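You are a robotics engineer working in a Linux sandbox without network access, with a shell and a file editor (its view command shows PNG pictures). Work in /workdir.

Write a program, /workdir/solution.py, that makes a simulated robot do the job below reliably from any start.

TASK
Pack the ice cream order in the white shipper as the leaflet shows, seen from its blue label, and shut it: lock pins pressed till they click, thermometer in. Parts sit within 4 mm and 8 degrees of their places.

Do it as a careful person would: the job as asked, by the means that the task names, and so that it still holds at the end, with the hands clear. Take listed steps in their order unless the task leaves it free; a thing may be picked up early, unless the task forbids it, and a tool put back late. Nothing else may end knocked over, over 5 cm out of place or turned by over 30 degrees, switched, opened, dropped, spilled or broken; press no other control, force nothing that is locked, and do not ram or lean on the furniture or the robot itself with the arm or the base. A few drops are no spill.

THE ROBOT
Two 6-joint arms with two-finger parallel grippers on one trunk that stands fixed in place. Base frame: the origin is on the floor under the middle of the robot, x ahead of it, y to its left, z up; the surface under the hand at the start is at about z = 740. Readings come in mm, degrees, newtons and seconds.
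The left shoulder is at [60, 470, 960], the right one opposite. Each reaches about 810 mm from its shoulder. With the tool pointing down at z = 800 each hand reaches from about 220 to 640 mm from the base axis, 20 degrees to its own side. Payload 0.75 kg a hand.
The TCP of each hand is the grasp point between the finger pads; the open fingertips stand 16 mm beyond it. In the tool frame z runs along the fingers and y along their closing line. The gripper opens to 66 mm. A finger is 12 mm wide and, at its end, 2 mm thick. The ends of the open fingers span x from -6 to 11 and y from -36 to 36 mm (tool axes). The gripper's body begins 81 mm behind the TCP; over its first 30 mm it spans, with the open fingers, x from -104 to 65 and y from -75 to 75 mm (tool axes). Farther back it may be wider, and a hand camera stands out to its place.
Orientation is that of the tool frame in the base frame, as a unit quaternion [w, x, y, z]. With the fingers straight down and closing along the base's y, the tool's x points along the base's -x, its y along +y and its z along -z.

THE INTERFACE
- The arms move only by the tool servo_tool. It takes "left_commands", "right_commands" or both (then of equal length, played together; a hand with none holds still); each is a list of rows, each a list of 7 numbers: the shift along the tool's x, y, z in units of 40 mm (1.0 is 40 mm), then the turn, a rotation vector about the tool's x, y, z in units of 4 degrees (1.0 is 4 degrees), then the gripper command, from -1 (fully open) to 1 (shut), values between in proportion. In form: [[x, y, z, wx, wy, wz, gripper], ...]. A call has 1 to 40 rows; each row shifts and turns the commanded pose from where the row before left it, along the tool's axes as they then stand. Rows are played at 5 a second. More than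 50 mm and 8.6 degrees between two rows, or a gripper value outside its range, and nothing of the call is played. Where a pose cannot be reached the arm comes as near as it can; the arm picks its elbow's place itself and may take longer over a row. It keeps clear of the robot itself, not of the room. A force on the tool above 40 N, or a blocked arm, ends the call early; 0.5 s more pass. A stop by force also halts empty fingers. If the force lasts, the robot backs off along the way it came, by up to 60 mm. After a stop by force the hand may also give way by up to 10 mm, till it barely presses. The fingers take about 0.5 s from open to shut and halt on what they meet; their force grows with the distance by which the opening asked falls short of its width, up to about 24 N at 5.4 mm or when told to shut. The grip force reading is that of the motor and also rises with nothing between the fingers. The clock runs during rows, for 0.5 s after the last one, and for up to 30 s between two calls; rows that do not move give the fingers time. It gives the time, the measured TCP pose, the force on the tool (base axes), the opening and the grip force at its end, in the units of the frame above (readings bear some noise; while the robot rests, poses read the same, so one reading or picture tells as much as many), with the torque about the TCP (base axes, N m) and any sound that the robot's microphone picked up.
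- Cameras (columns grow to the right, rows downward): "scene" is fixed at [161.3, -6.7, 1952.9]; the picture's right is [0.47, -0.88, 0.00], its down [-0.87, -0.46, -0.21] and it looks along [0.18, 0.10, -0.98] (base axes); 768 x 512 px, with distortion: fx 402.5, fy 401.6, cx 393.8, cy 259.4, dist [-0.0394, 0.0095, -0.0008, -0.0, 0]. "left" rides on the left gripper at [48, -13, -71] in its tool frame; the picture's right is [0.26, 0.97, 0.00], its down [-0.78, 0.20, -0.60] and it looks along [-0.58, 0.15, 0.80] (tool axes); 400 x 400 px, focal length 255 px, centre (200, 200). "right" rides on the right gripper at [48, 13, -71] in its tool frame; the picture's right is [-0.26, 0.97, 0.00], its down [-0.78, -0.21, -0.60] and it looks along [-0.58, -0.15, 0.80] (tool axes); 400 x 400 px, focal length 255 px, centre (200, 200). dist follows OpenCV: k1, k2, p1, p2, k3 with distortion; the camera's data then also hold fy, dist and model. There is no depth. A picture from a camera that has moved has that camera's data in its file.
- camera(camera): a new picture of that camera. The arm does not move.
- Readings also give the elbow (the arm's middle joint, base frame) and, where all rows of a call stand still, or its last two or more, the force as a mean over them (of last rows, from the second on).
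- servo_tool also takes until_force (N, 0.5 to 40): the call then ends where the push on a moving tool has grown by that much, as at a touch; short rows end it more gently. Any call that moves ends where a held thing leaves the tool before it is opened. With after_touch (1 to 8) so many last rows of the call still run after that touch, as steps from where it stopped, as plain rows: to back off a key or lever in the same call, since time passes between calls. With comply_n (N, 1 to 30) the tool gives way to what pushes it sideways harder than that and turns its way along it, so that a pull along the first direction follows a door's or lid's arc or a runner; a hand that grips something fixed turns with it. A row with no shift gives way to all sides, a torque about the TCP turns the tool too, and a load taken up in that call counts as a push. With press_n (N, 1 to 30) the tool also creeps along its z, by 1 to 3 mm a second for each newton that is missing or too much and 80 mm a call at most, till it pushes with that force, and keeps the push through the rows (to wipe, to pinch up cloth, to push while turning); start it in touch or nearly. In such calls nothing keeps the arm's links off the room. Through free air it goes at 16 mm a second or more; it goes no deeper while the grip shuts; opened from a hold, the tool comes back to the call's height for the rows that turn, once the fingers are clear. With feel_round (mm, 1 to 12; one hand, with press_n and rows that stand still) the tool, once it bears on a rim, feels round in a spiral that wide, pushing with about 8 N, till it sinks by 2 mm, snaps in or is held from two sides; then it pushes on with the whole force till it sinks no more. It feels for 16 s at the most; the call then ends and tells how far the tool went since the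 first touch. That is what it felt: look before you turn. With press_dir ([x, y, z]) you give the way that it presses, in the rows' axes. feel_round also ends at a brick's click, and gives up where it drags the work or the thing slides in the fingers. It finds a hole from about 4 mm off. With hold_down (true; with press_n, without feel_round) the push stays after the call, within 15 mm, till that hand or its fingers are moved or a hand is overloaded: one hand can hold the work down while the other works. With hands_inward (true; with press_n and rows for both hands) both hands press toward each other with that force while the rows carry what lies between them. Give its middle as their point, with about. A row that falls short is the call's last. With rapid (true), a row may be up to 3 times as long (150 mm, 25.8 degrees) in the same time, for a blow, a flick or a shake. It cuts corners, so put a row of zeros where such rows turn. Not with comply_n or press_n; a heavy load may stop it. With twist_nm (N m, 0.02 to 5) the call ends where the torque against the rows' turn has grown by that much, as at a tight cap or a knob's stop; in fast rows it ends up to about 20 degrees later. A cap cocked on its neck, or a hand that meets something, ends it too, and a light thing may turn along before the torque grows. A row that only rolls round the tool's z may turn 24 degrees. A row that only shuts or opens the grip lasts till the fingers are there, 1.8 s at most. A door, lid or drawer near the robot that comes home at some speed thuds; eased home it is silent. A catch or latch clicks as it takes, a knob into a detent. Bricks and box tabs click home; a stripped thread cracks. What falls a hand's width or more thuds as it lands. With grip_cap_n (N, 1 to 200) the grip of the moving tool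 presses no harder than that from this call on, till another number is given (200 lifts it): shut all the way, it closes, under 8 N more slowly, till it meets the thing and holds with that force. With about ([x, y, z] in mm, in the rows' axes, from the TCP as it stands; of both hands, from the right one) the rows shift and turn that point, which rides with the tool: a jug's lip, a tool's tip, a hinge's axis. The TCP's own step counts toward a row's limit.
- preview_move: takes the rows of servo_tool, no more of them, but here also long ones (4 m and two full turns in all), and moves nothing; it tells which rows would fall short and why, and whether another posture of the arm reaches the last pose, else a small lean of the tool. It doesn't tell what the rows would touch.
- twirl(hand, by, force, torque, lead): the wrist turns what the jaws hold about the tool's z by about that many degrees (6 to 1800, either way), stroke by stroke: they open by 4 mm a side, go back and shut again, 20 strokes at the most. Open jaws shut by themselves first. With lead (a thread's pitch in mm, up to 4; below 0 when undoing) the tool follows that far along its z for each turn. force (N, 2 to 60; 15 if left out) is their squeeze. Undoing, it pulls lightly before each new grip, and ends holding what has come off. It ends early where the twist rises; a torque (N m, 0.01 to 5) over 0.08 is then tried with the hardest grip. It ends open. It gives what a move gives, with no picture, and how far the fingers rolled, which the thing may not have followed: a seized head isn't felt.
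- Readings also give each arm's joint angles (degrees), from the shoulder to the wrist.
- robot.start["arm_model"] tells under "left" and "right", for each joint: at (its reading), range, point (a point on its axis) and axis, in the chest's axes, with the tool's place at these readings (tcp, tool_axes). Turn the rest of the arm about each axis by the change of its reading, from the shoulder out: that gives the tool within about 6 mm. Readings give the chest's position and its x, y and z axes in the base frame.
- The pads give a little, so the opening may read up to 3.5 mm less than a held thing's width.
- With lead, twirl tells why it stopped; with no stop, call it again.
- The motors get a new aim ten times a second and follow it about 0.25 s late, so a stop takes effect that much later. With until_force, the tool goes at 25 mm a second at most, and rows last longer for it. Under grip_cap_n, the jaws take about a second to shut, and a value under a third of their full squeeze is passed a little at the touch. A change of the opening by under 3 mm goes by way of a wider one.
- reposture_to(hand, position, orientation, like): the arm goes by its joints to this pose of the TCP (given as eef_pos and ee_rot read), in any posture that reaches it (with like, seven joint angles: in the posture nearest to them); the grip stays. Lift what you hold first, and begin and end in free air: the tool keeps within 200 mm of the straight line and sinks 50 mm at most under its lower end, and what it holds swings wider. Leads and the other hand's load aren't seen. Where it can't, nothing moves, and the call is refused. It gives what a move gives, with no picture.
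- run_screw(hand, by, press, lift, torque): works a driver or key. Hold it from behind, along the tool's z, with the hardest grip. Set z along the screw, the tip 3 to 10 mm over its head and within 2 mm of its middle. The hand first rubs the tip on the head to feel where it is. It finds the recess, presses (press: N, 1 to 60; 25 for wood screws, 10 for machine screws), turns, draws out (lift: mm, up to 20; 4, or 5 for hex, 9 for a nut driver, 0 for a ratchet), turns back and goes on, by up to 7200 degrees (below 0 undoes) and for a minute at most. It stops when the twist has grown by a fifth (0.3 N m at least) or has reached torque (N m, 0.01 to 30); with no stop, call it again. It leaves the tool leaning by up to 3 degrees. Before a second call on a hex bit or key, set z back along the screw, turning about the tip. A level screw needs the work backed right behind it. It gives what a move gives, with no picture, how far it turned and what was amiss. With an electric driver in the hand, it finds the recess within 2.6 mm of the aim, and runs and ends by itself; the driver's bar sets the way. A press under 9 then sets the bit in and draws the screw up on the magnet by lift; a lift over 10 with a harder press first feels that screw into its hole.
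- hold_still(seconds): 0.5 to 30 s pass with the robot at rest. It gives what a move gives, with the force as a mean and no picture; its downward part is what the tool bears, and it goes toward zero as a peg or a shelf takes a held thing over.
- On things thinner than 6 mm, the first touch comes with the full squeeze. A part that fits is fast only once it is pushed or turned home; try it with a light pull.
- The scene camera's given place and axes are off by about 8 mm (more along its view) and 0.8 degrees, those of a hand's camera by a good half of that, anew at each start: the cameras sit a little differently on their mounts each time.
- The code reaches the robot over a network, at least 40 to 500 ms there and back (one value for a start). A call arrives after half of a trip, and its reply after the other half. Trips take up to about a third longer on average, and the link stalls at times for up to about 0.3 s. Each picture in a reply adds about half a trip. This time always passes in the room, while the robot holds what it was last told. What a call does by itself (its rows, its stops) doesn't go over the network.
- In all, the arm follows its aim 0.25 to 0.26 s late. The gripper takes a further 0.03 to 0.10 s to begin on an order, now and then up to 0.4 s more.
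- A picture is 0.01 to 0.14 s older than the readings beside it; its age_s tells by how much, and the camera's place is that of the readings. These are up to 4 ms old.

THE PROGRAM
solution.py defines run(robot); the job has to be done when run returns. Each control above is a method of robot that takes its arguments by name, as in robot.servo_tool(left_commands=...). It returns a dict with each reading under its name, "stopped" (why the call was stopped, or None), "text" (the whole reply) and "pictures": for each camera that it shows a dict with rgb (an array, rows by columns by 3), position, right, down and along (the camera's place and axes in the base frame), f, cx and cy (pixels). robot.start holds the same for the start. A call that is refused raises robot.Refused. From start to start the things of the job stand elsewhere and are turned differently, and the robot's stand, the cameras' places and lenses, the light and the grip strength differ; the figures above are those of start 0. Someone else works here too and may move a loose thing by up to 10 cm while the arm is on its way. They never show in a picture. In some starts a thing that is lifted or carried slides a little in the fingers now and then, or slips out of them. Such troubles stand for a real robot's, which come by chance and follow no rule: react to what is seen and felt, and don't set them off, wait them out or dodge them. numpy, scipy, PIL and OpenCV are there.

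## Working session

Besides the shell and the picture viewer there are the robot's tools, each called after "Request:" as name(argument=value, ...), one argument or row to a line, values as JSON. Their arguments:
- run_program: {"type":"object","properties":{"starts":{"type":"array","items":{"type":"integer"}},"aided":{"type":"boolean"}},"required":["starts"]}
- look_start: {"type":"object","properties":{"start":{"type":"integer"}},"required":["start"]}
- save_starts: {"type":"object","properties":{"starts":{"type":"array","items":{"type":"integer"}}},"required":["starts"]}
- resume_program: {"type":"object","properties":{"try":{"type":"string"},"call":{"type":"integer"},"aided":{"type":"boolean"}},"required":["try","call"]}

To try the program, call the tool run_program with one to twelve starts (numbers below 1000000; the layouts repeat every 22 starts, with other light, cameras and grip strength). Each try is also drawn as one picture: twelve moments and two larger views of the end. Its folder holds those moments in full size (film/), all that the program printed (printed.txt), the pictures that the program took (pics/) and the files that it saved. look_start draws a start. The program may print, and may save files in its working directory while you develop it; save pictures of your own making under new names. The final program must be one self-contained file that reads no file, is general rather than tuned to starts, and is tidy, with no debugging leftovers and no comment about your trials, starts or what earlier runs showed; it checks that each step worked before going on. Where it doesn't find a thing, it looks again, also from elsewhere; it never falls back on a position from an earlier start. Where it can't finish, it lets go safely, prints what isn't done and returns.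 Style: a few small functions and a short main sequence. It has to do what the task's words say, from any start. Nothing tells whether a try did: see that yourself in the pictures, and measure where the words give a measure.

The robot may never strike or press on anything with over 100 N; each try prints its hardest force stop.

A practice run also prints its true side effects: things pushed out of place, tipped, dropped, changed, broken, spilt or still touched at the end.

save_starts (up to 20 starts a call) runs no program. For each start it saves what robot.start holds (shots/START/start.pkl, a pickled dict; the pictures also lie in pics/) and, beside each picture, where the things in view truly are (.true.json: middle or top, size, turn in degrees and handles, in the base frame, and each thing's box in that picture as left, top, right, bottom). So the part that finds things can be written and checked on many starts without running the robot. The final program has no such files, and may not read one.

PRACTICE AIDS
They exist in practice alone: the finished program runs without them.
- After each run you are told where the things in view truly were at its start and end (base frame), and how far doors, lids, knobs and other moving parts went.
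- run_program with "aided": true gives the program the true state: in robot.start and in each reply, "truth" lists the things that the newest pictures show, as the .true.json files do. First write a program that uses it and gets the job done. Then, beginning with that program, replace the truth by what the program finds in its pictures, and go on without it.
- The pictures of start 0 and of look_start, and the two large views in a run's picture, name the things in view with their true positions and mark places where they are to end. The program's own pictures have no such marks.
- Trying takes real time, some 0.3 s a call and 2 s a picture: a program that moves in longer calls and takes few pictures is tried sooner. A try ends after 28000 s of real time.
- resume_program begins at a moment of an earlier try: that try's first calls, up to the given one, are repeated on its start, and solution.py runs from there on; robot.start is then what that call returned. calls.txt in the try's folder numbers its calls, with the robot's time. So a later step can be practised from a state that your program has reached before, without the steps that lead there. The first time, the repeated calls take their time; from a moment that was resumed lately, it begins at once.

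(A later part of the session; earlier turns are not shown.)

```bash
cd /workdir && cat src/f_arm.py src/g_world.py src/h_moves.py
```

```text
# ---------------------------------------------------------------- moving an arm

FRICTION = np.array([0.15, 0.95, 0.38, 0.12, 0.22, 0.22])
GIVE = np.array([0.35, 0.27, 0.18, 0.5, 0.45, 1.0])  # degrees for each N m
PLAY = np.full(6, 0.07)
OPEN = 66.0


def camera_pose(position, right, down, along):
    u, _, v = np.linalg.svd(np.transpose([right, down, along]))
    pose = at(*position)
    pose[:3, :3] = u @ v
    return pose


class Arm:
    """An arm whose joints stand off their readings and trail their commands."""

    def __init__(self, robot, belief, name, side):
        self.robot, self.belief, self.name, self.side = robot, belief, name, side
        self.offset, self.play = belief.add([1.5, 1, 1, 3, 1.5, 3]), belief.add(PLAY)
        mount = camera_pose((48, -13 * side, -71), (0.257 * side, 0.9664, 0),
                            (-0.7754, 0.206 * side, -0.597), (-0.5768, 0.1535 * side, 0.8023))
        self.camera = Body(belief, self, mount, (4, 4, 8, 0.6, 0.6, 0.6))
        self.bias, self.friction = np.zeros(6), FRICTION.copy()
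        self.other = self.command = self.held = self.grasp = None
        self.opening, self.angles = OPEN, np.zeros(6)
        self.read(robot.start)

    def read(self, reply):
        """Takes in a reply's readings; the tool's pose gives the joint angles more finely than they read."""
        w, x, y, z = reply[self.name + "_ee_rot"]
        read = at(*reply[self.name + "_eef_pos"])
        read[:3, :3] = Rotation.from_quat([x, y, z, w]).as_matrix()
        angles = np.delete(np.array(reply[self.name + "_joint angles"], float), 2)
        errors = to_step(inv(read) @ tool_pose(self.side, angles + 0.01 * np.eye(7, 6)))
        slopes = (errors[:6] - errors[6]) / 0.01
        angles -= np.linalg.solve(slopes @ slopes.T + 2 * np.eye(6), slopes @ errors[6])
        travel = abs(angles - self.angles).max()
        if travel > 0.06:
            self.belief.reset(self.play, PLAY)
            self.belief.widen(self.offset, np.full(6, 0.002 * np.sqrt(travel)))
        self.angles, self.width = angles, reply[self.name + "_grip_width"]

    @property
    def error(self):
        return self.belief.mean[self.offset] + self.belief.mean[self.play]

    @property
    def joints(self):
        return self.angles + self.error

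    @property
    def pose(self):
        return tool_pose(self.side, self.joints)

    def twists(self):
        twists = np.zeros((6, len(self.belief.mean)))
        frames = zip(link_frames(self.side, self.joints), JOINT_AXES)
        twists[:, self.offset] = twists[:, self.play] = np.transpose(
            [turning(frame, axis) * (-self.side if axis == Z else 1) for frame, axis in frames])
        return twists

    def parts(self):
        """The shapes of the arm with their poses, the two fingers first."""
        frames = link_frames(self.side, self.joints)
        return ([(FINGERS[s], frames[-1] @ at(y=s * self.width / 2)) for s in BOTH] + [(PALM, frames[-1])]
                + [(shape, frames[k]) for k, shape in LINKS.items()])

    def sag(self, angles):
        """How far the command must lead the joints to bear the arm's weight."""
        lever = 1.5 * np.sin(np.radians(angles[1] + 11)) + np.sin(np.radians(angles[1] + angles[2]))
        return self.bias + [0, -0.55 * lever, -0.3, 0, 0, 0]

    def bearing(self, push):
        """How far the command must lead the joints to push down with so many newtons."""
        twists = self.twists()[:, self.offset].T
        rises = (twists[:, :3] + np.cross(twists[:, 3:], carry(self.pose, FINGERTIP)))[:, Z]
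        return -GIVE * push * np.degrees(rises) / 1000

    def take_command(self):
        """Gives the arm a command that is known exactly, where it stands."""
        self.command = tool_pose(self.side, self.angles + self.sag(self.angles))
        x, y, z, w = Rotation.from_matrix(self.command[:3, :3]).as_quat().tolist()
        self.read(self.robot.reposture_to(hand=self.name, position=self.command[:3, 3].tolist(),
                                          orientation=[w, x, y, z]))

    def send(self, commands):
        """Plays commanded poses, one for each row."""
        rows = []
        for command in commands:
            for pose in between(self.command, command, 48, 8.3):
                step = to_step(inv(self.command) @ pose) / [40, 40, 40, 4, 4, 4]
                rows.append([*step.tolist(), float(1 - 2 * self.opening / OPEN)])
                self.command = pose
        for first in range(0, len(rows), 40):
            reply = self.robot.servo_tool(**{self.name + "_commands": rows[first:first + 40]})
            self.read(reply)
            self.other.read(reply)
            if self.held and "snap" in str(reply.get("heard")):
                self.held.clicked = True
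            if reply["stopped"] or "out of reach" in reply["text"]:
                self.command = tool_pose(self.side, self.angles)
                raise Trouble(f"the {self.name} arm stopped early: {reply['stopped'] or 'out of reach'}")

    def follow(self, path, learn=True, push=0.0):
        """Goes through true joint angles, leading each joint by its friction, and rests without a lead."""
        stand, ways, commands = self.angles, np.zeros(6), []
        start = self.angles  #D
        for angles in np.asarray(path) - self.error:
            moves = abs(angles - stand) > 0.045
            ways, stand = np.where(moves, np.sign(angles - stand), ways), np.where(moves, angles, stand)
            commands.append(angles + self.sag(angles) + ways * self.friction)
        commands += [commands[-1]] * 2 + [angles + self.sag(angles)]
        self.send(tool_pose(self.side, commands + self.bearing(push)))
        short = (angles - self.angles) * ways
        MOVES.append((self.side, learn, start, angles, self.angles, ways, self.sag(angles), self.friction))  #D
        if learn:
            self.bias += np.clip(short, -0.5, 0.5) * ways * 0.4
            self.friction = np.clip(self.friction + short * 0.08, FRICTION / 2, FRICTION * 2)

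    def slide(self, pose, stride=12.0, learn=True):
        """Goes straight to a true pose."""
        path = solve_joints(self.side, between(self.pose, pose, stride))
        if np.isnan(path).any():
            raise Trouble(f"the {self.name} arm does not reach that far")
        self.follow(path, learn)

    def settle(self, pose, leeway=0.5, stride=12.0):
        """Goes straight to a true pose and corrects till it is there."""
        for _ in range(4):
            self.slide(pose, stride)
            miss = (self.pose - pose)[:3, 3]
            if norm(miss) > 9:
                raise Trouble(f"something is in the {self.name} hand's way")
            if norm(miss * [1, 1, 0.4]) < leeway:
                break

    def grip(self, opening):
        self.opening = float(np.clip(opening, 0, OPEN))
        self.send([self.command] * 2)


def joint_way(side, start, end):
    """Joint angles from start to end, a row's length apart."""
    poses = tool_pose(side, np.linspace(start, end, 9))
    steps = to_step(inv(poses[:-1]) @ poses[1:])
    rows = 8 * max(norm(steps[:, :3], axis=1).max() / 34, norm(steps[:, 3:], axis=1).max() / 7.5)
    return np.linspace(start, end, int(rows) + 2)[1:]


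# ---------------------------------------------------------------- the table and what is on it

class Terrain:
    """A map of the heights of shapes on the table."""
    CORNER, SIZE = np.array([100, -900]), np.array([900, 2000])

    def __init__(self, parts):
        heights = np.zeros(self.SIZE[::-1], np.uint8)
        solids = [carry(pose, solid.corners) for shape, pose in parts for solid in shape.solids]
        for corners in sorted(solids, key=lambda corners: corners[:, Z].max()):
            outline = cv2.convexHull((corners[:, :2] - self.CORNER).round().astype(np.int32))
            cv2.fillConvexPoly(heights, outline, int(np.clip(corners[:, Z].max() - TABLE + 0.5, 0, 255)))
        self.grown = {0: heights}

    def height(self, points, margin=0):
        """The greatest height within the margin of each point."""
        if margin not in self.grown:
            disc = cv2.getStructuringElement(cv2.MORPH_ELLIPSE, (2 * margin + 1,) * 2)
            self.grown[margin] = cv2.dilate(self.grown[0], disc)
        x, y = np.moveaxis(np.clip(points[..., :2] - self.CORNER + 0.5, 0, self.SIZE - 1).astype(int), -1, 0)
        return TABLE + self.grown[margin][y, x]

    def gap(self, points, margin):
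        """How far each set of points stays above everything within the margin."""
        return (points[..., Z] - self.height(points, margin)).min(-1)


@dataclass(eq=False)
class Place:
    """Where a thing of a kind may rest, on a host or on the table, with the depth and stations of the way in."""
    kind: Kind
    host: Thing
    local: np.ndarray
    depth: float
    entry: tuple = ()

    @property
    def pose(self):
        return self.host.pose @ self.local if self.host else self.local

    def misfit(self, pose):
        """How far a thing with this pose is from the place, and by what angle."""
        offset, middle = inv(self.pose) @ pose, self.kind.shape.middle
        cosine = offset[Z, Z] if self.kind.spins == ROUND else min(offset[Z, Z], abs(offset[X, X]))
        return norm(carry(offset, middle) - middle), np.degrees(np.arccos(np.clip(cosine, -1, 1)))


def divider_entry(kind):
    """A divider goes in with one end first; that end is butted against its groove before the other comes down."""
    slant = about(Y, np.degrees(5 / kind.shape.high[X]))
    return at(z=44), at(-2, 0, 35) @ slant, at(-2, 0, 28) @ slant, at(2.5, 0, 28) @ slant, at(2, 0, 18)


# A brick passes the shipper's rim on the inside, then follows the wall down past the inner frame.
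BRICK_ENTRY = at(0, -2, 84), at(0, -2, 57), at(0, 1.3, 21)


def leaflet(shipper, lid):
    """The seats in the leaflet's order. The label is on the shipper's -y side, so -x is its left."""
    return ([Place(LONG, shipper, at(z=18), 40, divider_entry(LONG))]
            + [Place(SHORT, shipper, at(33 * s, 0, 18) @ about(Z, 90), 40, divider_entry(SHORT)) for s in BOTH]
            + [Place(CUPS[flavour], shipper, at(x, 33.5 * s, 18), 44)
               for flavour, x in (("strawberry", -66.5), ("chocolate", 0), ("pistachio", 66.5)) for s in BOTH]
            + [Place(BRICK, shipper, about(Z, yaw) @ at(0, y, 18), 79, BRICK_ENTRY)
               for yaw, y in ((0, 88.5), (180, 88.5), (-90, 121.5), (90, 121.5))]
            + [Place(LID, shipper, at(z=85), 15)]
            + [Place(PIN, shipper, at(169 * s, 0, 71), 26) for s in BOTH]
            + [Place(THERMOMETER, lid, at(z=11), 45)])


MATCH = 0.55


class World:
    def __init__(self, robot):
        self.robot, self.belief, self.things = robot, Belief(), []
        self.left, self.right = self.arms = [Arm(robot, self.belief, *arm) for arm in (("left", 1), ("right", -1))]
        self.left.other, self.right.other = self.right, self.left
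        picture = robot.start["pictures"]["scene"]
        stand = camera_pose(*(picture[key] for key in ("position", "right", "down", "along")))
        self.scene = Body(self.belief, None, stand, (8, 8, 18, 0.7, 0.7, 0.7))
        self.shipper, self.lid = self.add("shipper", SHIPPER), self.add("lid", LID)
        self.rack, self.tray = self.add("divider rack", RACK), self.add("brick tray", TRAY)
        self.dividers = [self.add("long divider", LONG)] + [self.add("short divider", SHORT) for _ in BOTH]
        self.bricks = [self.add("ice brick", BRICK) for _ in TRAY_SLOTS]
        self.cups = [self.add(flavour + " cup", kind) for flavour, kind in CUPS.items() for _ in BOTH]
        self.pins = [self.add("lock pin", PIN) for _ in BOTH]
        self.thermometer = self.add("thermometer", THERMOMETER)
        self.seats = leaflet(self.shipper, self.lid)
        self.room, self.berth, self.reserved = None, None, []

    def add(self, name, kind):
        self.things.append(Thing(self.belief, name, kind))
        return self.things[-1]

    def known(self):
        return [thing for thing in self.things if thing.found and getattr(thing.parent, "found", True)]

    def open_seats(self):
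        return [seat for seat in self.seats if all(thing.home is not seat for thing in self.things)]

    def parts(self, *but):
        return [(thing.shape, thing.pose) for thing in self.known() if thing not in but]

    def terrain(self, *but):
        return Terrain(self.parts(self.left.held, self.right.held, *but))

    def picture(self, arm=None, masked=True):
        """A view from an arm's camera, or else from the scene camera."""
        name, camera = (arm.name, arm.camera) if arm else ("scene", self.scene)
        screens = arm.parts()[:2] + arm.other.parts() if arm else self.left.parts() + self.right.parts()
        return View(self.robot.camera(camera=name)["pictures"][name], camera, screens * masked)

    def match(self, view, thing):
        """Fits one thing; tells whether it is there, or None if it is not in view."""
        share = fit(view, thing, self.parts(thing), MATCH)
        view.matches[thing] = None if share is None else bool(share >= MATCH)
        view.shares = getattr(view, "shares", []) + [(thing, share, share is not None and share < MATCH and colour_share(view, thing.shape, thing.pose, self.parts(thing)))]  #D
        return view.matches[thing]

    def look(self, arm=None):
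        """Takes a picture and fits all that it shows, the most telling things first."""
        view = self.picture(arm)
        counts = {thing: Marks(view, thing.shape, thing.pose, []).count for thing in self.known()}
        for thing in sorted(counts, key=lambda thing: (thing.parent in self.arms, -counts[thing])):
            if counts[thing] >= 12:
                self.match(view, thing)
        seen(self, view)  #D
        return view


# ---------------------------------------------------------------- getting about

def strain(arm, joints):
    """A cost for postures that grows toward the arm's limits and is infinite beyond them."""
    angles = joints - arm.error
    cost = (np.square(np.maximum(45 - angles[..., 2], 0) / 14) + np.square(np.maximum(30 - angles[..., 4], 0) / 12)
            + np.square(angles[..., 3] / 90) + np.square(angles[..., 5] / 150))
    return np.where(((angles > JOINT_LOW) & (angles < JOINT_HIGH)).all(-1), cost, np.inf)


def raised(arm, pose, height):
    """The pose lifted by a height, and drawn toward the shoulder as far as the arm's length asks."""
    pose = at(z=height) @ pose
    wrist = carry(pose, [0, 0, -HAND]) - SHOULDER * [1, arm.side, 1]
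    excess = norm(wrist[..., :2], axis=-1, keepdims=True) - np.sqrt(600.5 ** 2 - wrist[..., Z:] ** 2)
    pose[..., :2, 3] -= unit(wrist[..., :2]) * np.maximum(excess, 0)
    return pose


def holding(arm, pose):
    """The tool's pose that gives the held thing a pose; at the end of the arm's reach the thing leans a little."""
    tool, foot = pose @ inv(arm.held.local), pose[:3, 3]
    wrist = carry(tool, [0, 0, -HAND])
    homeward = SHOULDER * [1, arm.side, 1] - wrist
    axis = np.cross(wrist - foot, unit(homeward))
    lean = min(np.degrees(max(norm(homeward) - 599, 0) / norm(axis)), 6)
    return raised(arm, to_pose(np.r_[foot, unit(axis) * lean]) @ at(*-foot) @ tool, 0)


def hand_points(arm):
    """Points all over the hand and what it holds, in the tool's frame."""
    points = [finger_points(max(arm.width, arm.opening)), PALM_POINTS]
    if arm.held:
        points.append(carry(arm.held.local, arm.held.shape.points[::5]))
    return np.vstack(points)


def elbow_room(arm, joints):
    """How far the arm keeps from the other one in each posture."""
    frames = link_frames(arm.side, joints)
    points = np.concatenate([carry(frames[-1], hand_points(arm)[::3]), carry(frames[-1], PALM.corners),
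                             carry(frames[2], LINKS[2].points[::20])], -2)
    others = arm.other.parts() + [(thing.shape, thing.pose) for thing in [arm.other.held] if thing]
    return np.min([shape.distance(carry(inv(pose), points.reshape(-1, 3))).reshape(len(joints), -1).min(1)
                   for shape, pose in others], 0)


def way_to(world, arm, goal):
    """Joint angles up from where the hand is, over everything, and down to a pose."""
    terrain, points = world.terrain(), hand_points(arm)
    for level in TABLE + np.arange(20 if arm.held else 110, 300, 15):
        up, down = (solve_joints(arm.side, np.array([raised(arm, end, height) for height in climb(
            level - carry(end, points)[:, Z].min())])) for end in (arm.pose, goal))
        over = joint_way(arm.side, up[-1], down[-1])
        if terrain.gap(carry(tool_pose(arm.side, np.vstack([up[-1], over])), points), 22).min() > 20:
            return np.vstack([up, over, down[::-1]])
    raise Trouble(f"the {arm.name} arm has no free way")


def climb(height):
    """Heights for the rows of a rise that begins gently."""
    heights = [0.0]
    while heights[-1] < height:
        heights.append(min(heights[-1] + min(5 + 0.6 * heights[-1], 25), height))
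    return heights


def travel(world, arm, goal):
    """Takes the hand to a pose; the other arm steps back first if it is in the way."""
    path = way_to(world, arm, goal)
    if elbow_room(arm, path).min() < 45 and not arm.other.held:
        step_back(world, arm.other)
    arm.follow(path)


def step_back(world, arm):
    arm.follow(way_to(world, arm, at(330, 450 * arm.side, 980) @ about(Y, 180)))


def park(world, arm):
    """Swings the arm off the table, where it hides nothing from the scene camera."""
    arm.follow(way_to(world, arm, at(20, 250 * arm.side, 1020) @ about(Z, -100 * arm.side) @ about(Y, 180)))


FOCUS = np.array([12.0, 0.0, 70.0])


def viewpoint(world, arm, point, distance, dislike):
    """A free pose from which the arm's camera sees the point; dislike rates sight lines and postures."""
    yaw, pitch, roll, far = RANDOM.uniform([-180, -30, -20, 0.9], [180, 60, 20, 2.2], (4000, 4)).T
    turns = about(Z, yaw) @ about(X, roll) @ about(Y, 180 - pitch)
    eye = arm.camera.local[:3, 3]
    sights = carry(turns, unit(FOCUS - eye))
    poses = at(*(point - sights * far[:, None] * distance - carry(turns, eye)).T) @ turns
    joints = solve_joints(arm.side, poses)
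    costs = strain(arm, joints) / 3 + np.nan_to_num(
        4 * abs(far - 1) + dislike(sights, joints) + abs(joints - arm.joints).max(1) / 120)
    best = np.argsort(costs)[:min(300, np.isfinite(costs).sum())]
    terrain, points = world.terrain(), carry(poses[best], hand_points(arm))
    rays = point - sights[best, None] * np.arange(50, 250, 8)[:, None]
    best = best[(terrain.gap(points, 22) > 25) & (abs(points[..., X] - 445).max(1) < 295) & (terrain.gap(rays, 8) > 0)]
    for k in best:
        if elbow_room(arm, joints[k:k + 1]) > 60:
            return poses[k]
    return None


def from_above(sights, joints):
    return 8 * (1 + sights[:, Z])


def look_at(world, arm, point, distance=250, dislike=from_above):
    """A view of a point from a good place, or None if the arm has no such place."""
    pose = viewpoint(world, arm, point, distance, dislike)
    if pose is None:
        return None
    if not arm.held:
        arm.opening = OPEN
    travel(world, arm, pose)
    return world.look(arm)
```

```bash
cd /workdir && cat src/i_find.py src/j_plan.py
```

```text
# ---------------------------------------------------------------- finding things

AREA = (np.array([210.0, -720.0]), np.array([810.0, 880.0]))


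def resting_poses(terrain, stance, yaws, area, tile, stride):
    """Groups of poses, tile by tile and yaw by yaw, in which a thing may rest in an area."""
    steps = grid(*[np.arange(0, tile, stride)] * 2)
    for corner in grid(*(np.arange(low, high, tile) for low, high in zip(*area))):
        spots = corner + steps
        heights = terrain.height(spots)
        for yaw in yaws:
            yield at(*spots.T, heights) @ about(Z, yaw) @ stance


def yaws_for(kind, stance, step):
    """The yaws that make a difference to a thing in a stance."""
    return np.arange(0, 360 / len(kind.spins) if abs(stance[Z, Z]) > 0.9 else 360, step)


def haunts(world, kind, area):
    """For each stance, the groups of poses in which a thing may be in an area."""
    terrain = world.terrain()
    for stance in kind.stances:
        yaws = yaws_for(kind, stance, 24 if kind.shape.radius < 50 else 10)
        yield [*resting_poses(terrain, stance, yaws, area, 210, 10),
               *(np.array([world.rack.pose @ socket]) for socket in kind.sockets if stance is kind.stances[0])]


def candidates(world, thing, views, area):
    """Likely poses of a lost thing in an area, best first, with their ratings."""
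    finds, taken = [], world.parts()
    for view in views:
        view.discount(taken)
    for groups in haunts(world, thing.kind, area):
        others = list(taken)
        for rating, pose in hunt(views, thing.shape, groups):
            if all(shape.distance(carry(inv(place) @ pose, thing.shape.bulk)) > 3 for shape, place in others):
                finds.append((rating, pose))
                others.append((thing.shape, pose))
        finds.sort(key=lambda find: -find[0])
        if finds and finds[0][0] > 0.35 and area is AREA:
            break
    return finds


def find_furniture(world, view):
    """Finds the shipper, the lid and the two trays, with what stands in their slots."""
    for thing, load, slots in ((world.lid, [], []), (world.shipper, [], []),
                               (world.rack, world.dividers, RACK_SLOTS), (world.tray, world.bricks, TRAY_SLOTS)):
        shape = joined([(thing.shape, np.eye(4))] + [(part.shape, slot) for part, slot in zip(load, slots)])
        groups = resting_poses(Terrain([]), np.eye(4), range(0, 360 if load else 180, 12), AREA, 315, 15)
        rating, pose = hunt([view], shape, groups)[0]
        note("furniture", thing.name, rating, to_step(pose))  #D
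        thing.put(pose)
        thing.loosen(25, 3)
        for part, slot in zip(load, slots):
            part.put(pose @ slot, thing)
            part.loosen(1.5, 0.5)
        for part in [thing] + load:
            part.found = True
        own, thing.shape = thing.shape, shape
        fit(view, thing, [], 0.3)
        thing.shape = own


def calibrate(world, arm, points):
    """Learns the errors of an arm and its camera from views of the points in varied postures."""
    fingers, views, postures = Thing(world.belief, "fingers", Kind(fingers_shape(arm.width))), [], []
    fingers.put(arm.pose, arm)

    def sameness(sights, joints):
        return from_above(sights, joints) / 2 + sum(
            3 * np.exp(-norm((joints - other)[:, 3:] / [25, 25, 70], axis=1)) for other in postures)

    for point in points:
        pose = viewpoint(world, arm, point, 380, sameness)
        if pose is not None:
            travel(world, arm, pose)
            if len(views) < 2:
                share = fit(world.picture(arm, masked=False), fingers, [], MATCH)
                note("fingers", share, world.belief.mean[arm.camera.slot])  #D
            views.append(world.look(arm))
            postures.append(arm.joints)
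            note("offset", world.belief.mean[arm.offset], np.sqrt(np.diag(world.belief.cov))[arm.offset])  #D
    return views


def inspect(world, point, distance, dislike=from_above):
    """A view of a point by the nearer arm, else by the other."""
    for arm in world.arms[::1 if point[Y] > 0 else -1]:
        view = None if arm.held else look_at(world, arm, point, distance, dislike)
        if view:
            return view
    return world.look()


def aslant(sights, joints):
    return 8 * abs(sights[:, Z] + 0.8)


def find(world, thing, views, area):
    """Looks closely at the likeliest places of a thing till one proves right."""
    before = thing.pose
    for rating, pose in candidates(world, thing, views, area)[:3]:
        note("candidate", thing.name, rating, to_step(pose))  #D
        if thing is world.shipper and pose[:3, X] @ before[:3, X] < 0:
            pose = pose @ about(Z, 180)
        thing.put(pose)
        thing.loosen(6, 5, 3)
        thing.found = True
        view = inspect(world, thing.middle, 150 + thing.shape.radius, aslant)
        if view.matches.get(thing) and colour_share(view, thing.shape, thing.pose, world.parts(thing)) > 0.3:
            return True
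        thing.found = False
    thing.put(before)
    return False


def find_again(world, thing):
    """Searches for a thing near its last place, then all over the table."""
    last = np.r_[np.clip(thing.middle[:2], *AREA), TABLE]
    views = [inspect(world, last, 380), inspect(world, last, 380, aslant)]
    if find(world, thing, views, (last[:2] - 210, last[:2] + 200)):
        return
    for _ in range(2):
        views = [inspect(world, point, 400) for point in grid([350, 550], range(-400, 700, 250), [TABLE])]
        for arm in world.arms:
            park(world, arm)
        if find(world, thing, [world.look()] + views, AREA):
            return
    raise Trouble(f"the {thing.name} is not to be found")


def find_label(world):
    """Turns the shipper's frame so that the blue label is on its -y side."""
    shipper = world.shipper
    poses = sorted(shipper.pose @ about(Z, [0, 180]), key=lambda pose: -pose[X, Y] - pose[Y, Y])
    for pose in poses * 2:
        shipper.put(pose)
        shipper.loosen(3, 1)
        wanted = unit(pose[:3, :3] @ [0, 1, -1])
        view = inspect(world, carry(pose, LABEL.middle), 280, lambda sights, _: 6 * norm(sights - wanted, axis=1))
        if colour_share(view, LABEL, shipper.pose, world.parts(shipper) + [(LID.shape, pose @ at(z=49))]) > 0.4:
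            return
    raise Trouble("the shipper's label is not to be seen")


def survey(world):
    """Finds everything, and learns the arms' errors on the way."""
    for arm in world.arms:
        arm.take_command()
        park(world, arm)
    scene = world.picture()
    find_furniture(world, scene)
    rack, tray = world.rack.pose, world.tray.pose
    views = calibrate(world, world.left, [world.shipper.middle, world.lid.middle, world.shipper.middle,
                                          *carry(rack, [(130, 0, 0), (-50, 0, 0), (-230, 0, 0)])])[-3:]
    step_back(world, world.left)
    views += calibrate(world, world.right, carry(tray, [(50, 100, 40), (50, 0, 40), (0, 200, 40), (-100, 80, 0),
                                                        (-100, -150, 0), (100, -200, 0)]))[-3:]
    scene.pose = world.scene.pose
    for thing in world.cups + world.pins + [world.thermometer]:
        if not find(world, thing, [scene] + views, AREA):
            find_again(world, thing)
    find_label(world)
    corners = np.vstack([carry(thing.pose, thing.shape.corners) for thing in world.things[:4]])[:, :2]
    world.room = corners.min(0), corners.max(0)


# ---------------------------------------------------------------- choosing grasps and places

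HOP = 4.0


def effort(arm, kind, choices, poses, lift):
    """Tool poses for each pose, spin and grasp, and the strain of holding and lifting there."""
    tools = poses[..., None, None, :, :] @ about(Z, kind.spins)[:, None] @ [grasp.pose for grasp in choices]
    lifted = raised(arm, tools, lift)
    drawn = norm((lifted - tools)[..., :2, 3], axis=-1)
    lean = np.degrees(np.arccos(np.clip(-tools[..., Z, Z], -1, 1)))
    costs = (sum(strain(arm, solve_joints(arm.side, ends)) for ends in (tools, lifted)) / 2
             + np.square(lean / 35) + drawn / 3 + [grasp.cost / 2 for grasp in choices])
    return tools, np.where((lean < 56) & (drawn < 16), costs, np.inf)


def options(arm, kind, choices, pose, lift, terrain, opening):
    """The cost of each spin and grasp for holding a thing at a pose, with the hand's room counted in."""
    tools, costs = effort(arm, kind, choices, pose, lift)
    usable = np.isfinite(costs)
    fingers, palm = carry(tools[usable], finger_points(opening)), carry(tools[usable], PALM_POINTS)
    for points, margin, gap, cost in ((fingers, 1, -3, np.inf), (fingers, 1, 1, 6), (fingers, 4, 1, 1.5),
                                      (fingers, 9, 1, 0.7), (palm, 16, 4, np.inf), (palm, 22, 14, 1)):
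        costs[usable] += np.where(terrain.gap(points, margin) < gap, cost, 0)
    return costs


def taking(arm, thing, pose, terrain):
    choices = thing.kind.grasps
    return options(arm, thing.kind, choices, pose, 30, terrain, choices[0].opening)


def leaving(arm, choices, place, terrain):
    return options(arm, place.kind, choices, place.pose, place.depth + 5, terrain, choices[0].width + 6)


def free_places(world, thing, arms):
    """Places to set a thing aside, those first that the arms reach best."""
    kind, terrain = thing.kind, Terrain(world.parts(thing) + world.reserved)
    places = [Place(kind, world.rack, socket, thing.shape.solids[0].corners[:, Z].max()) for socket in kind.sockets]
    places = [place for place in places if terrain.gap(carry(place.pose, [thing.shape.bulk]), 9) > 0]
    spots = grid(*(np.arange(low + 30, high - 30, 15) for low, high in zip(*world.room)))
    spots = spots[np.argsort(sum(np.square(norm(spots - SHOULDER[:2] * [1, arm.side], axis=1) - 430) for arm in arms))]
    heights = terrain.height(spots)
    level = (heights < TABLE + 10) & (terrain.height(spots, 22) < heights + 2)
    turns = about(Z, yaws_for(kind, kind.stances[0], 30)) @ kind.stances[0] if kind not in (PIN, LONG, SHORT) else []
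    for (x, y), height in zip(spots[level], heights[level]):
        for pose in at(x, y, height) @ np.reshape(turns, (-1, 4, 4)):
            points = carry(pose, thing.shape.points[::3])
            inside = (points[:, :2] > world.room[0]).all() and (points[:, :2] < world.room[1]).all()
            if inside and terrain.height(points, 12).max() < height + 2 < terrain.height(points).min() + 4:
                places.append(Place(kind, None, pose, 0))
        if len(places) > 80:
            break
    return places


def plan(world, thing, place):
    """The arm, the grasp and the target of the next move: to the place or, if need be, to one between."""
    terrain, kind = world.terrain(thing), thing.kind
    starts = {arm: taking(arm, thing, thing.pose, terrain) for arm in world.arms}
    ends = {arm: leaving(arm, kind.grasps, place, terrain).min(0) for arm in world.arms}
    moves = [(starts[arm] + ends[arm], arm, place) for arm in world.arms]
    giver, taker = (min(world.arms, key=lambda arm: costs[arm].min()) for costs in (starts, ends))
    if min(move[0].min() for move in moves) > starts[giver].min() + ends[taker].min() + HOP:
        for stage in free_places(world, thing, (giver, taker)):
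            onward = (taking(taker, thing, stage.pose, terrain) + ends[taker]).min() + HOP
            moves.append((starts[giver] + leaving(giver, kind.grasps, stage, terrain).min(0) + onward, giver, stage))
    costs, arm, target = min(moves, key=lambda move: move[0].min())
    note("plan", thing.name, arm.name, costs.min(), "direct" if target is place else to_step(target.pose))  #D
    return arm, cheapest_grasp(thing, costs), target


def cheapest_grasp(thing, costs):
    if not np.isfinite(costs.min()):
        raise Trouble(f"the {thing.name} cannot be grasped as it lies")
    spin, index = np.unravel_index(costs.argmin(), costs.shape)
    grasp = thing.kind.grasps[index]
    return Grasp(about(Z, thing.kind.spins[spin]) @ grasp.pose, grasp.width, grasp.opening, 0)
```

```bash
cd /workdir && cat src/k_skills.py src/l_drag.py src/z_main.py dev/hooks.py
```

```text
# ---------------------------------------------------------------- picking up and putting down

def stand_off(arm, pose):
    return raised(arm, pose @ at(z=-30), 35)


def lose(thing, why):
    thing.put(thing.pose)
    thing.found, thing.home = False, None
    raise Trouble(f"the {thing.name} {why}")


def confirm(world, arm, thing):
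    """Looks at a thing, which has to be where it is believed to be."""
    if world.look(arm).matches.get(thing) is False:
        thing.loosen(8, 3, 0 if thing in (world.shipper, world.rack) else 3)
        if not world.look(arm).matches.get(thing):
            lose(thing, "has moved")


def check_hold(arm):
    """Makes sure that the fingers still hold the thing, and allows that it has slid in them."""
    thing = arm.held
    if not -3.9 < arm.width - arm.grasp.width < 3 or arm.width < 0.6:
        arm.held = None
        lose(thing, "is not in the hand")
    thing.doubt([1.5, 0.15, 1.5, 0.4, 3, 0.25], arm.pose @ at(*FINGERTIP) @ at(z=-4))


def seize(world, arm, thing, grasp):
    """Closes the hand on a thing, and looks at it twice on the way."""
    arm.opening = OPEN
    travel(world, arm, stand_off(arm, thing.pose @ grasp.pose))
    thing.loosen(2, 1)
    confirm(world, arm, thing)
    arm.opening = grasp.opening
    arm.slide(raised(arm, thing.pose @ grasp.pose, 28))
    thing.loosen(1, 0.5)
    confirm(world, arm, thing)
    arm.settle(raised(arm, thing.pose @ grasp.pose, 0), 1.2, 8)
    note("at grasp", to_step(inv(thing.pose @ grasp.pose) @ arm.pose), arm.joints)  #D
    arm.grip(grasp.width + 8)
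    arm.grip(0)
    note("gripped", arm.width)  #D


def withdraw(arm):
    """Opens a little and draws the hand clear."""
    arm.grip(arm.width + 9)
    arm.held = None
    arm.slide(raised(arm, arm.pose, 26), 6)
    arm.slide(stand_off(arm, arm.pose), 20)
    arm.grip(OPEN)


def pick(world, arm, thing, grasp):
    seize(world, arm, thing, grasp)
    tip = grasp.pose @ at(*FINGERTIP)
    slip = to_step(inv(thing.pose @ tip) @ arm.pose @ at(*FINGERTIP)) * [1, 0, 1, 0, 1, 0]
    thing.put(arm.pose @ at(*FINGERTIP) @ inv(tip @ to_pose(slip)), arm)
    thing.doubt([0, 0.3, 0, 0.8, 0, 0.5], arm.pose @ at(*FINGERTIP))
    arm.held, arm.grasp, thing.home, thing.clicked = thing, grasp, None, False
    check_hold(arm)
    arm.slide(raised(arm, arm.pose, 18), 5)
    check_hold(arm)


def witness(world, arm):
    """Has the other arm look at what this one holds, from the side and slantwise to the fingers' closing line."""
    def dislike(sights, _=None):
        return 14 * abs(sights[..., Z] + 0.6) + 4 * abs(abs(unit(sights[..., :2]) @ arm.pose[:2, Y]) - 0.65)

    other, point = arm.other, (arm.held.middle + arm.held.pose[:3, 3]) / 2
    sight = point - other.camera.pose[:3, 3]
    aside = norm(unit(sight) - other.pose[:3, :3] @ unit(FOCUS - other.camera.local[:3, 3]))
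    if aside < 0.2 and norm(sight) < 400 and dislike(unit(sight)) < 2.5:
        return world.look(other)
    return look_at(world, other, point, 290, dislike)


def measure(world, arm, place, again=False):
    """Looks how the held thing stands to a place."""
    check_hold(arm)
    if not place.host:
        world.look(arm)
        return
    place.host.loosen(2, 1)
    view = world.look(arm.other) if again else witness(world, arm)
    if view and view.matches.get(arm.held) is False:
        arm.held.doubt([4, 0.5, 4, 2, 10, 1], arm.pose @ at(*FINGERTIP))
        world.look(arm.other)
    confirm(world, arm, place.host)


def wiggle(arm, pose, size, push):
    """Bears down with the held thing while circling and twisting it about a pose."""
    beat = np.arange(1, 29) * np.pi / 3.5
    swell = size * np.sin(beat / 8)
    poses = pose @ at(swell * np.cos(beat), swell * np.sin(beat)) @ about(Z, 0.4 * swell * np.sin(0.6 * beat))
    arm.follow([solve_joints(arm.side, holding(arm, pose)) for pose in poses], False, push)


def lower(arm, goal):
    """Lets the held thing down to a pose step by step, and works it in where it catches."""
    thing, catches, lead = arm.held, 0, np.zeros(2)
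    while catches < 4:
        height = (thing.pose - goal)[Z, 3]
        aim = height - 9 if height > 11 else 0
        arm.slide(holding(arm, at(*lead, aim) @ goal), 3.5, learn=False)
        *astray, left = (thing.pose - goal)[:3, 3]
        note("lower", to_step(inv(goal) @ thing.pose))  #D
        if left < 3 and not aim:
            return True
        if left < aim + 2:
            lead = np.clip(lead - 0.5 * np.array(astray), -1.5, 1.5)
        elif left > (height + aim) / 2:
            catches += 1
            wiggle(arm, at(z=left) @ goal, 1 + catches, 2 + 2 * catches)
            note("wiggled", to_step(inv(goal) @ thing.pose))  #D
    return False


def press_home(arm):
    """Presses the held pin down ever harder till it clicks."""
    for push in (6, 9, 12, 15, 18, 22, 26):
        if not arm.held.clicked:
            arm.follow([solve_joints(arm.side, raised(arm, arm.pose, -depth)) for depth in (1, 2, 2)], False, push)
            note("pressed", push, to_step(arm.held.pose))  #D
    arm.follow([arm.joints], False)
    return arm.held.clicked


def set_in(world, arm, place, spin):
    """Takes the held thing along the way into a place; tells whether it got there."""
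    thing = arm.held
    stations = [place.pose @ station @ spin for station in place.entry] or [at(z=place.depth + 5) @ place.pose @ spin]
    arm.settle(holding(arm, stations[0]), 1.0)
    note("over", to_step(inv(stations[0]) @ thing.pose), "in hand", to_step(thing.local @ arm.grasp.pose), arm.joints.round())  #D
    if not all(lower(arm, station) for station in stations[1:]):
        return False
    if place.entry:
        measure(world, arm, place, again=True)
        note("entered", to_step(inv(place.pose @ spin) @ thing.pose))  #D
        if abs(thing.pose[Z, X]) > 0.028 and thing.kind is not BRICK:
            return False
    if thing.kind is PIN and place in world.seats:
        return lower(arm, at(z=7.5) @ place.pose @ spin) and press_home(arm)
    return lower(arm, at(z=-1) @ place.pose @ spin)


def release(world, arm, host):
    """Lets go of the held thing and looks how it has come to rest."""
    thing = arm.held
    check_hold(arm)
    thing.put(thing.pose, host)
    thing.loosen(2, 2, 1)
    withdraw(arm)
    if host:
        host.loosen(2, 1)
    world.look(arm.other)
    confirm(world, arm, thing)


def spins_at(world, arm, place):
    """The cost of each spin for setting the held thing down in a place."""
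    hold = Grasp(inv(arm.held.local), arm.grasp.width, arm.grasp.opening, 0)
    return leaving(arm, [hold, arm.grasp], place, world.terrain()).min(1)


def put(world, arm, place):
    """Carries the held thing to a place, lines it up by sight and sets it in."""
    costs = spins_at(world, arm, place)
    if not np.isfinite(costs.min()):
        raise Trouble(f"the {arm.held.name} cannot be set down as it is held")
    spin = about(Z, arm.held.kind.spins[costs.argmin()])

    def over(height):
        return holding(arm, at(z=place.depth + height) @ place.pose @ spin)

    travel(world, arm, over(22))
    for _ in range(5):
        measure(world, arm, place)
        arm.slide(over(12))
        measure(world, arm, place, again=True)
        if set_in(world, arm, place, spin):
            return release(world, arm, place.host)
        arm.slide(over(22), 6)
    raise Trouble(f"the {arm.held.name} does not go in")


def sits(world, thing, place):
    distance, angle = place.misfit(thing.pose)
    note("misfit", thing.name, distance, angle)  #D
    if place not in world.seats:
        return distance < 8
    return distance < 3.3 and angle < 6 and (thing.clicked or thing.kind is not PIN)


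def bring(world, thing, place):
    """Gets a thing to a place, in several moves if need be."""
    for _ in range(5):
        if sits(world, thing, place):
            return
        checkpoint(world, thing.name)  #D
        arm, grasp, target = plan(world, thing, place)
        pick(world, arm, thing, grasp)
        put(world, arm, target)
    raise Trouble(f"the {thing.name} does not stay in its place")


# ---------------------------------------------------------------- pulling the shipper within reach

BACK = 740.0  # the table beyond this is left to the leaflet
FOOTPRINT = SHIPPER.shape.points[(SHIPPER.shape.points[:, Z] < 1) | (abs(SHIPPER.shape.points[:, X]) > 187)][::3]
FINGER_ROOM = Shape([block(-25, 25, -40, 40, 0, 90)])


def flat_poses(spots):
    """Poses on the table for rows of x, y and yaw."""
    return at(spots[..., 0], spots[..., 1], TABLE) @ about(Z, spots[..., 2])


def packing_cost(world, poses):
    """How hard it would be to fill the open seats with the shipper at each pose."""
    total = np.zeros(len(poses))
    for seat in world.open_seats():
        if seat.kind.spins != ROUND:
            choices = [grasp for grasp in seat.kind.grasps if carry(seat.local @ grasp.pose, PALM_POINTS)[:, Z].min() > 101]
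            total += np.minimum(np.min([effort(arm, seat.kind, choices, poses @ seat.local, seat.depth + 5)[1].min((1, 2))
                                        + (arm is world.right and seat.kind is not BRICK) * 20
                                        for arm in world.arms], 0), 30)
    return total


def cheapest_spot(seed, free, cost):
    """The cheapest free spot about a seed, found by drawing ever closer samples."""
    spots = seed[None]
    for spread in ([90, 90, 15], [25, 25, 6], [8, 12, 3], [3, 6, 1]):
        tries = np.vstack([spots, spots[RANDOM.integers(len(spots), size=8000)] + RANDOM.normal(0, spread, (8000, 3))])
        tries = tries[free(tries, 5)][:300]
        spots = tries[np.argsort(cost(tries))[:6]] if len(tries) else spots
    return spots[0]


def drag_route(world, movable):
    """Poses along a free way to where the shipper is easiest to pack; none if it stands well enough."""
    pose, first = world.shipper.pose, world.dividers[0]
    terrain = Terrain(world.parts(world.shipper, *movable) + [(FINGER_ROOM, first.pose)] * (not first.home))
    start = np.r_[pose[:2, 3], to_step(pose)[5]]

    def free(spots, margin):
        points = carry(flat_poses(spots), FOOTPRINT)
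        trodden = (abs(carry(inv(pose), points)[..., :2]) < SHIPPER.shape.high[:2] + 20).all(-1)
        allowed = (points[..., X] > world.room[0][X]) & (points[..., X] < BACK) & (points[..., Y] < world.room[1][Y])
        return ((terrain.height(points, margin) == TABLE) & (trodden | allowed)).all(-1)

    def cost(spots):
        return packing_cost(world, flat_poses(spots)) + norm((spots - start) / [150, 150, 60], axis=1)

    goals = np.array([cheapest_spot(start + [0, 0, turn], free, cost) for turn in (0, -90, 90)])
    gains = cost(start[None]) - cost(goals)
    note("berth", start, cost(start[None]), goals[gains.argmax()], gains)  #D
    nudges = np.array(sorted(grid(range(-80, 81, 4), range(-80, 81, 4), [0]), key=norm))
    for goal in goals[np.argsort(-gains)[:(gains > 2).sum()]]:
        spots = np.linspace(start, goal, int(norm((goal - start) / [20, 20, 6])) + 2)[1:-1]
        fitting = free(spots[:, None] + nudges, 7)
        spots = np.vstack([start, spots + nudges[fitting.argmax(1)], goal])
        if fitting.any(1).all() and free(goal, 5) and abs(np.diff(spots, axis=0)).max() < 40:
            return list(flat_poses(spots[1:]))
    return []


def drag(world, route):
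    """Slides the shipper by its wall along the route, as far as one grasp will take it."""
    shipper, poses = world.shipper, np.array([world.shipper.pose, *route])
    corners = carry(poses, SHIPPER.shape.corners[:4])
    holds = carry(poses[1:], [grasp.pose[:3, 3] for grasp in SHIPPER.grasps])
    twists = abs(np.cross(corners[1:, None] - holds[:, :, None], unit(np.diff(corners, axis=0))[:, None])[..., Z].mean(2))
    strains = {arm: taking(arm, shipper, poses, world.terrain(shipper)) for arm in world.arms}
    count = max(np.isfinite(np.maximum.accumulate(costs)).sum(0).max() for costs in strains.values())
    if count < 2:
        raise Trouble("the shipper is out of reach")
    costs = {arm: strains[arm][:count].max(0) + twists[:count - 1].mean(0) / 40 for arm in world.arms}
    arm = min(costs, key=lambda arm: costs[arm].min())
    seize(world, arm, shipper, cheapest_grasp(shipper, costs[arm]))
    tool = at(z=1.5) @ arm.pose
    for pose in [*poses[1:count], poses[count - 1]]:
        tool = pose @ inv(shipper.pose) @ tool
        arm.slide(raised(arm, tool, 0), 5, learn=False)
        shipper.put(pose)
        shipper.loosen(5, 3)
        confirm(world, arm, shipper)
        note("dragged", to_step(inv(pose) @ shipper.pose), to_step(inv(tool) @ arm.pose), arm.width)  #D
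        if abs(arm.width - 18) > 7 or norm((arm.pose - tool)[:3, 3]) > 12:
            break
    withdraw(arm)
    shipper.loosen(3, 1.5)
    confirm(world, arm, shipper)


def draw_near(world):
    """Pulls the shipper closer if the arms could not pack it where it is; small things in its way go aside first."""
    for _ in range(5):
        if world.berth and max(world.berth.misfit(world.shipper.pose)) < 6:
            return
        small = [thing for thing in world.cups + world.pins + [world.thermometer] if not thing.home]
        route = drag_route(world, small + [thing for thing in world.things if thing.home])
        if not route:
            break
        world.reserved = [(SHIPPER.shape, pose) for pose in route]
        swept = Terrain(world.reserved)
        for thing in small:
            if thing.parent is not world.rack and swept.height(carry(thing.pose, thing.shape.corners), 10).max() > TABLE:
                bring(world, thing, free_places(world, thing, world.arms)[0])
        world.reserved = []
        checkpoint(world, "drag")  #D
        drag(world, route)
    world.berth = Place(SHIPPER, None, world.shipper.pose, 0)


# ---------------------------------------------------------------- the job

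def set_aside(world, arm):
    """Puts what an arm holds down in a free place."""
    places = free_places(world, arm.held, [arm])[:30]
    if not places:
        raise Trouble(f"there is no room to set the {arm.held.name} down")
    put(world, arm, min(places, key=lambda place: spins_at(world, arm, place).min()))


def recover(world):
    """Sets things straight after a mishap: the hands clear and empty, and everything found."""
    for arm in world.arms:
        if not arm.held and arm.opening < OPEN:
            withdraw(arm)
    for thing in world.things:
        if not thing.found:
            find_again(world, thing)
    for arm in world.arms:
        if arm.held:
            set_aside(world, arm)


def fill(world, seat):
    """Puts a part in its seat, and tries anew after a mishap."""
    for _ in range(6):
        try:
            recover(world)
            draw_near(world)
            spare = [thing for thing in world.things if thing.kind is seat.kind and not thing.home]
            thing = max(spare, key=lambda thing: thing.middle[Y])
            bring(world, thing, seat)
            thing.home = seat
            verdict(world, thing, seat)  #D
            return
        except Trouble as trouble:
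            print(f"Mishap: {trouble}.")
            note("MISHAP", trouble)  #D
            checkpoint(world, "mishap")  #D
    raise Trouble("one step went wrong too often")


def run(robot):
    robot = Logged(robot)  #D
    world = World(robot)
    resume(robot, world)  #D
    try:
        if world.room is None:  #D
          survey(world)
        while world.open_seats():
            fill(world, world.open_seats()[0])
    except Trouble as trouble:
        print(trouble)
        note("TROUBLE", trouble)  #D
    for arm in world.arms:
        step_back(world, arm)
    finish(world)  #D


# ---- development hooks
import pickle, time, os, traceback
np.set_printoptions(precision=2, suppress=True, linewidth=190)
MOVES = []
_LOG = {"t": 0, "calls": 0, "pic": 0, "t0": time.time(), "file": None}


def note(*a):
    a = [round(float(v), 2) if isinstance(v, (float, np.floating)) else v for v in a]
    print(f"[{_LOG['calls']} {_LOG['t']:.0f}s]", *a, file=_LOG["file"], flush=True)


def _bodies(w): return w.things + [w.scene, w.left.camera, w.right.camera, w.left, w.right]


def snapshot(w):
    B = _bodies(w); ix = lambda b: None if b is None else B.index(b)
    return dict(mean=w.belief.mean.copy(), cov=w.belief.cov.copy(), room=w.room, berth=w.berth and w.berth.local, clicked=[t.clicked for t in w.things],
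                things=[(t.base, ix(t.parent), t.found, t.home and w.seats.index(t.home)) for t in w.things], scene=w.scene.base,
                arms=[dict(bias=a.bias.copy(), friction=a.friction.copy(), command=a.command, opening=a.opening, angles=a.angles, width=a.width,
                           held=ix(a.held), grasp=a.grasp and vars(a.grasp)) for a in w.arms])


def restore(w, s):
    B = _bodies(w); w.belief.mean, w.belief.cov, w.room, w.scene.base = s["mean"].copy(), s["cov"].copy(), s["room"], s["scene"]
    w.berth = None if s.get("berth") is None else Place(SHIPPER, None, s["berth"], 0)
    for t, c in zip(w.things, s.get("clicked", [])): t.clicked = c
    for t, (base, p, f, h) in zip(w.things, s["things"]):
        t.base, t.parent, t.found = base, None if p is None else B[p], f
        t.home = None if h is None else w.seats[h]
    for a, d in zip(w.arms, s["arms"]):
        vars(a).update(d); a.held = None if d["held"] is None else B[d["held"]]; a.grasp = d["grasp"] and Grasp(**d["grasp"])


class Logged:
    def __init__(s, robot):
        s.robot, s.start, s.Refused, s.world, s.truth = robot, robot.start, robot.Refused, None, robot.start.get("truth")
        os.makedirs("d", exist_ok=True); _LOG["file"] = open("notes.txt", "w")
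        if RESUME: s.start = pickle.load(open(f"/workdir/runs/{RESUME.split(':')[0]}/d/start.pkl", "rb"))
        pickle.dump(dict(s.start), open("d/start.pkl", "wb"))

    def __getattr__(s, name):
        def call(**kw):
            _LOG["calls"] += 1
            r = getattr(s.robot, name)(**kw); _LOG["t"] = r.get("time", _LOG["t"]); s.truth = r.get("truth") or s.truth
            if name == "camera":
                _LOG["pic"] = _LOG["calls"]
                pickle.dump(dict(cam=kw["camera"], pic=r["pictures"][kw["camera"]], state=snapshot(s.world), truth=s.truth), open(f"d/{_LOG['calls']}.pkl", "wb"))
            elif name != "preview_move":
                odd = {k: v for k, v in r.items() if not k.startswith(("left_", "right_", "chest", "left j", "right j")) and k not in ("text", "time", "pictures", "truth", "stops so far", "stopped") and v is not None}
                if odd: note("REPLY", name, odd)
            return r
        return call


def tag(w, t): return t.name[:2] + t.name.split()[-1][:2] * (" " in t.name) + str(w.things.index(t))


def seen(w, view):
    note("look", "L" if view.camera is w.left.camera else "R" if view.camera is w.right.camera else "S",
         " ".join(f"{tag(w, t)}:{s * 100:.0f}{('!%.0f' % (c * 100)) * (not view.matches[t])}" for t, s, c in getattr(view, "shares", []) if s is not None))
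    s = snapshot(w); s["cov"] = s["cov"][:1, :1]
    pickle.dump(s, open(f"d/{_LOG['pic']}.after.pkl", "wb")); view.number = _LOG["pic"]


def checkpoint(w, what):
    note("CHECKPOINT", what); pickle.dump(snapshot(w), open(f"d/cp{_LOG['calls']}.pkl", "wb"))


def keep_views(w, views): pickle.dump([(getattr(v, "number", None), v.pose) for v in views], open("d/views.pkl", "wb")); checkpoint(w, "views")


def report(w):
    for t in w.things:
        c = [q for q in w.robot.truth or [] if all(k in q["name"] for k in t.name.split())]
        if c and t.found:
            q = min(c, key=lambda q: norm(q["centre"] - t.middle))
            note("truth", tag(w, t), t.middle - q["centre"], (to_step(t.pose)[5] - q["yaw"] + 90) % 180 - 90)


def finish(w):
    pickle.dump(MOVES, open("d/moves.pkl", "wb")); note("END real", round(time.time() - _LOG["t0"]), "cpu", round(time.process_time()))


def resume(robot, w):
    robot.world = w
    if RESUME:
        run, n = RESUME.split(":"); restore(w, pickle.load(open(f"/workdir/runs/{run}/d/cp{n}.pkl", "rb"))); _LOG["calls"] = int(n)


def verdict(w, t, seat):
    T = w.robot.truth or []; S = [q for q in T if "insulated" in q["name"]]; c = [q for q in T if all(k in q["name"] for k in t.name.split())]
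    if S and c:
        P = at(*S[0]["centre"][:2], 740) @ about(Z, S[0]["yaw"]); m = carry(P @ inv(w.shipper.pose) @ seat.pose, t.shape.middle); q = min(c, key=lambda q: norm(q["centre"] - m))
        note("VERDICT", t.name, P[:3, :3].T @ (q["centre"] - m), "tilt", q["tilt"])
    else: note("VERDICT", t.name)
```

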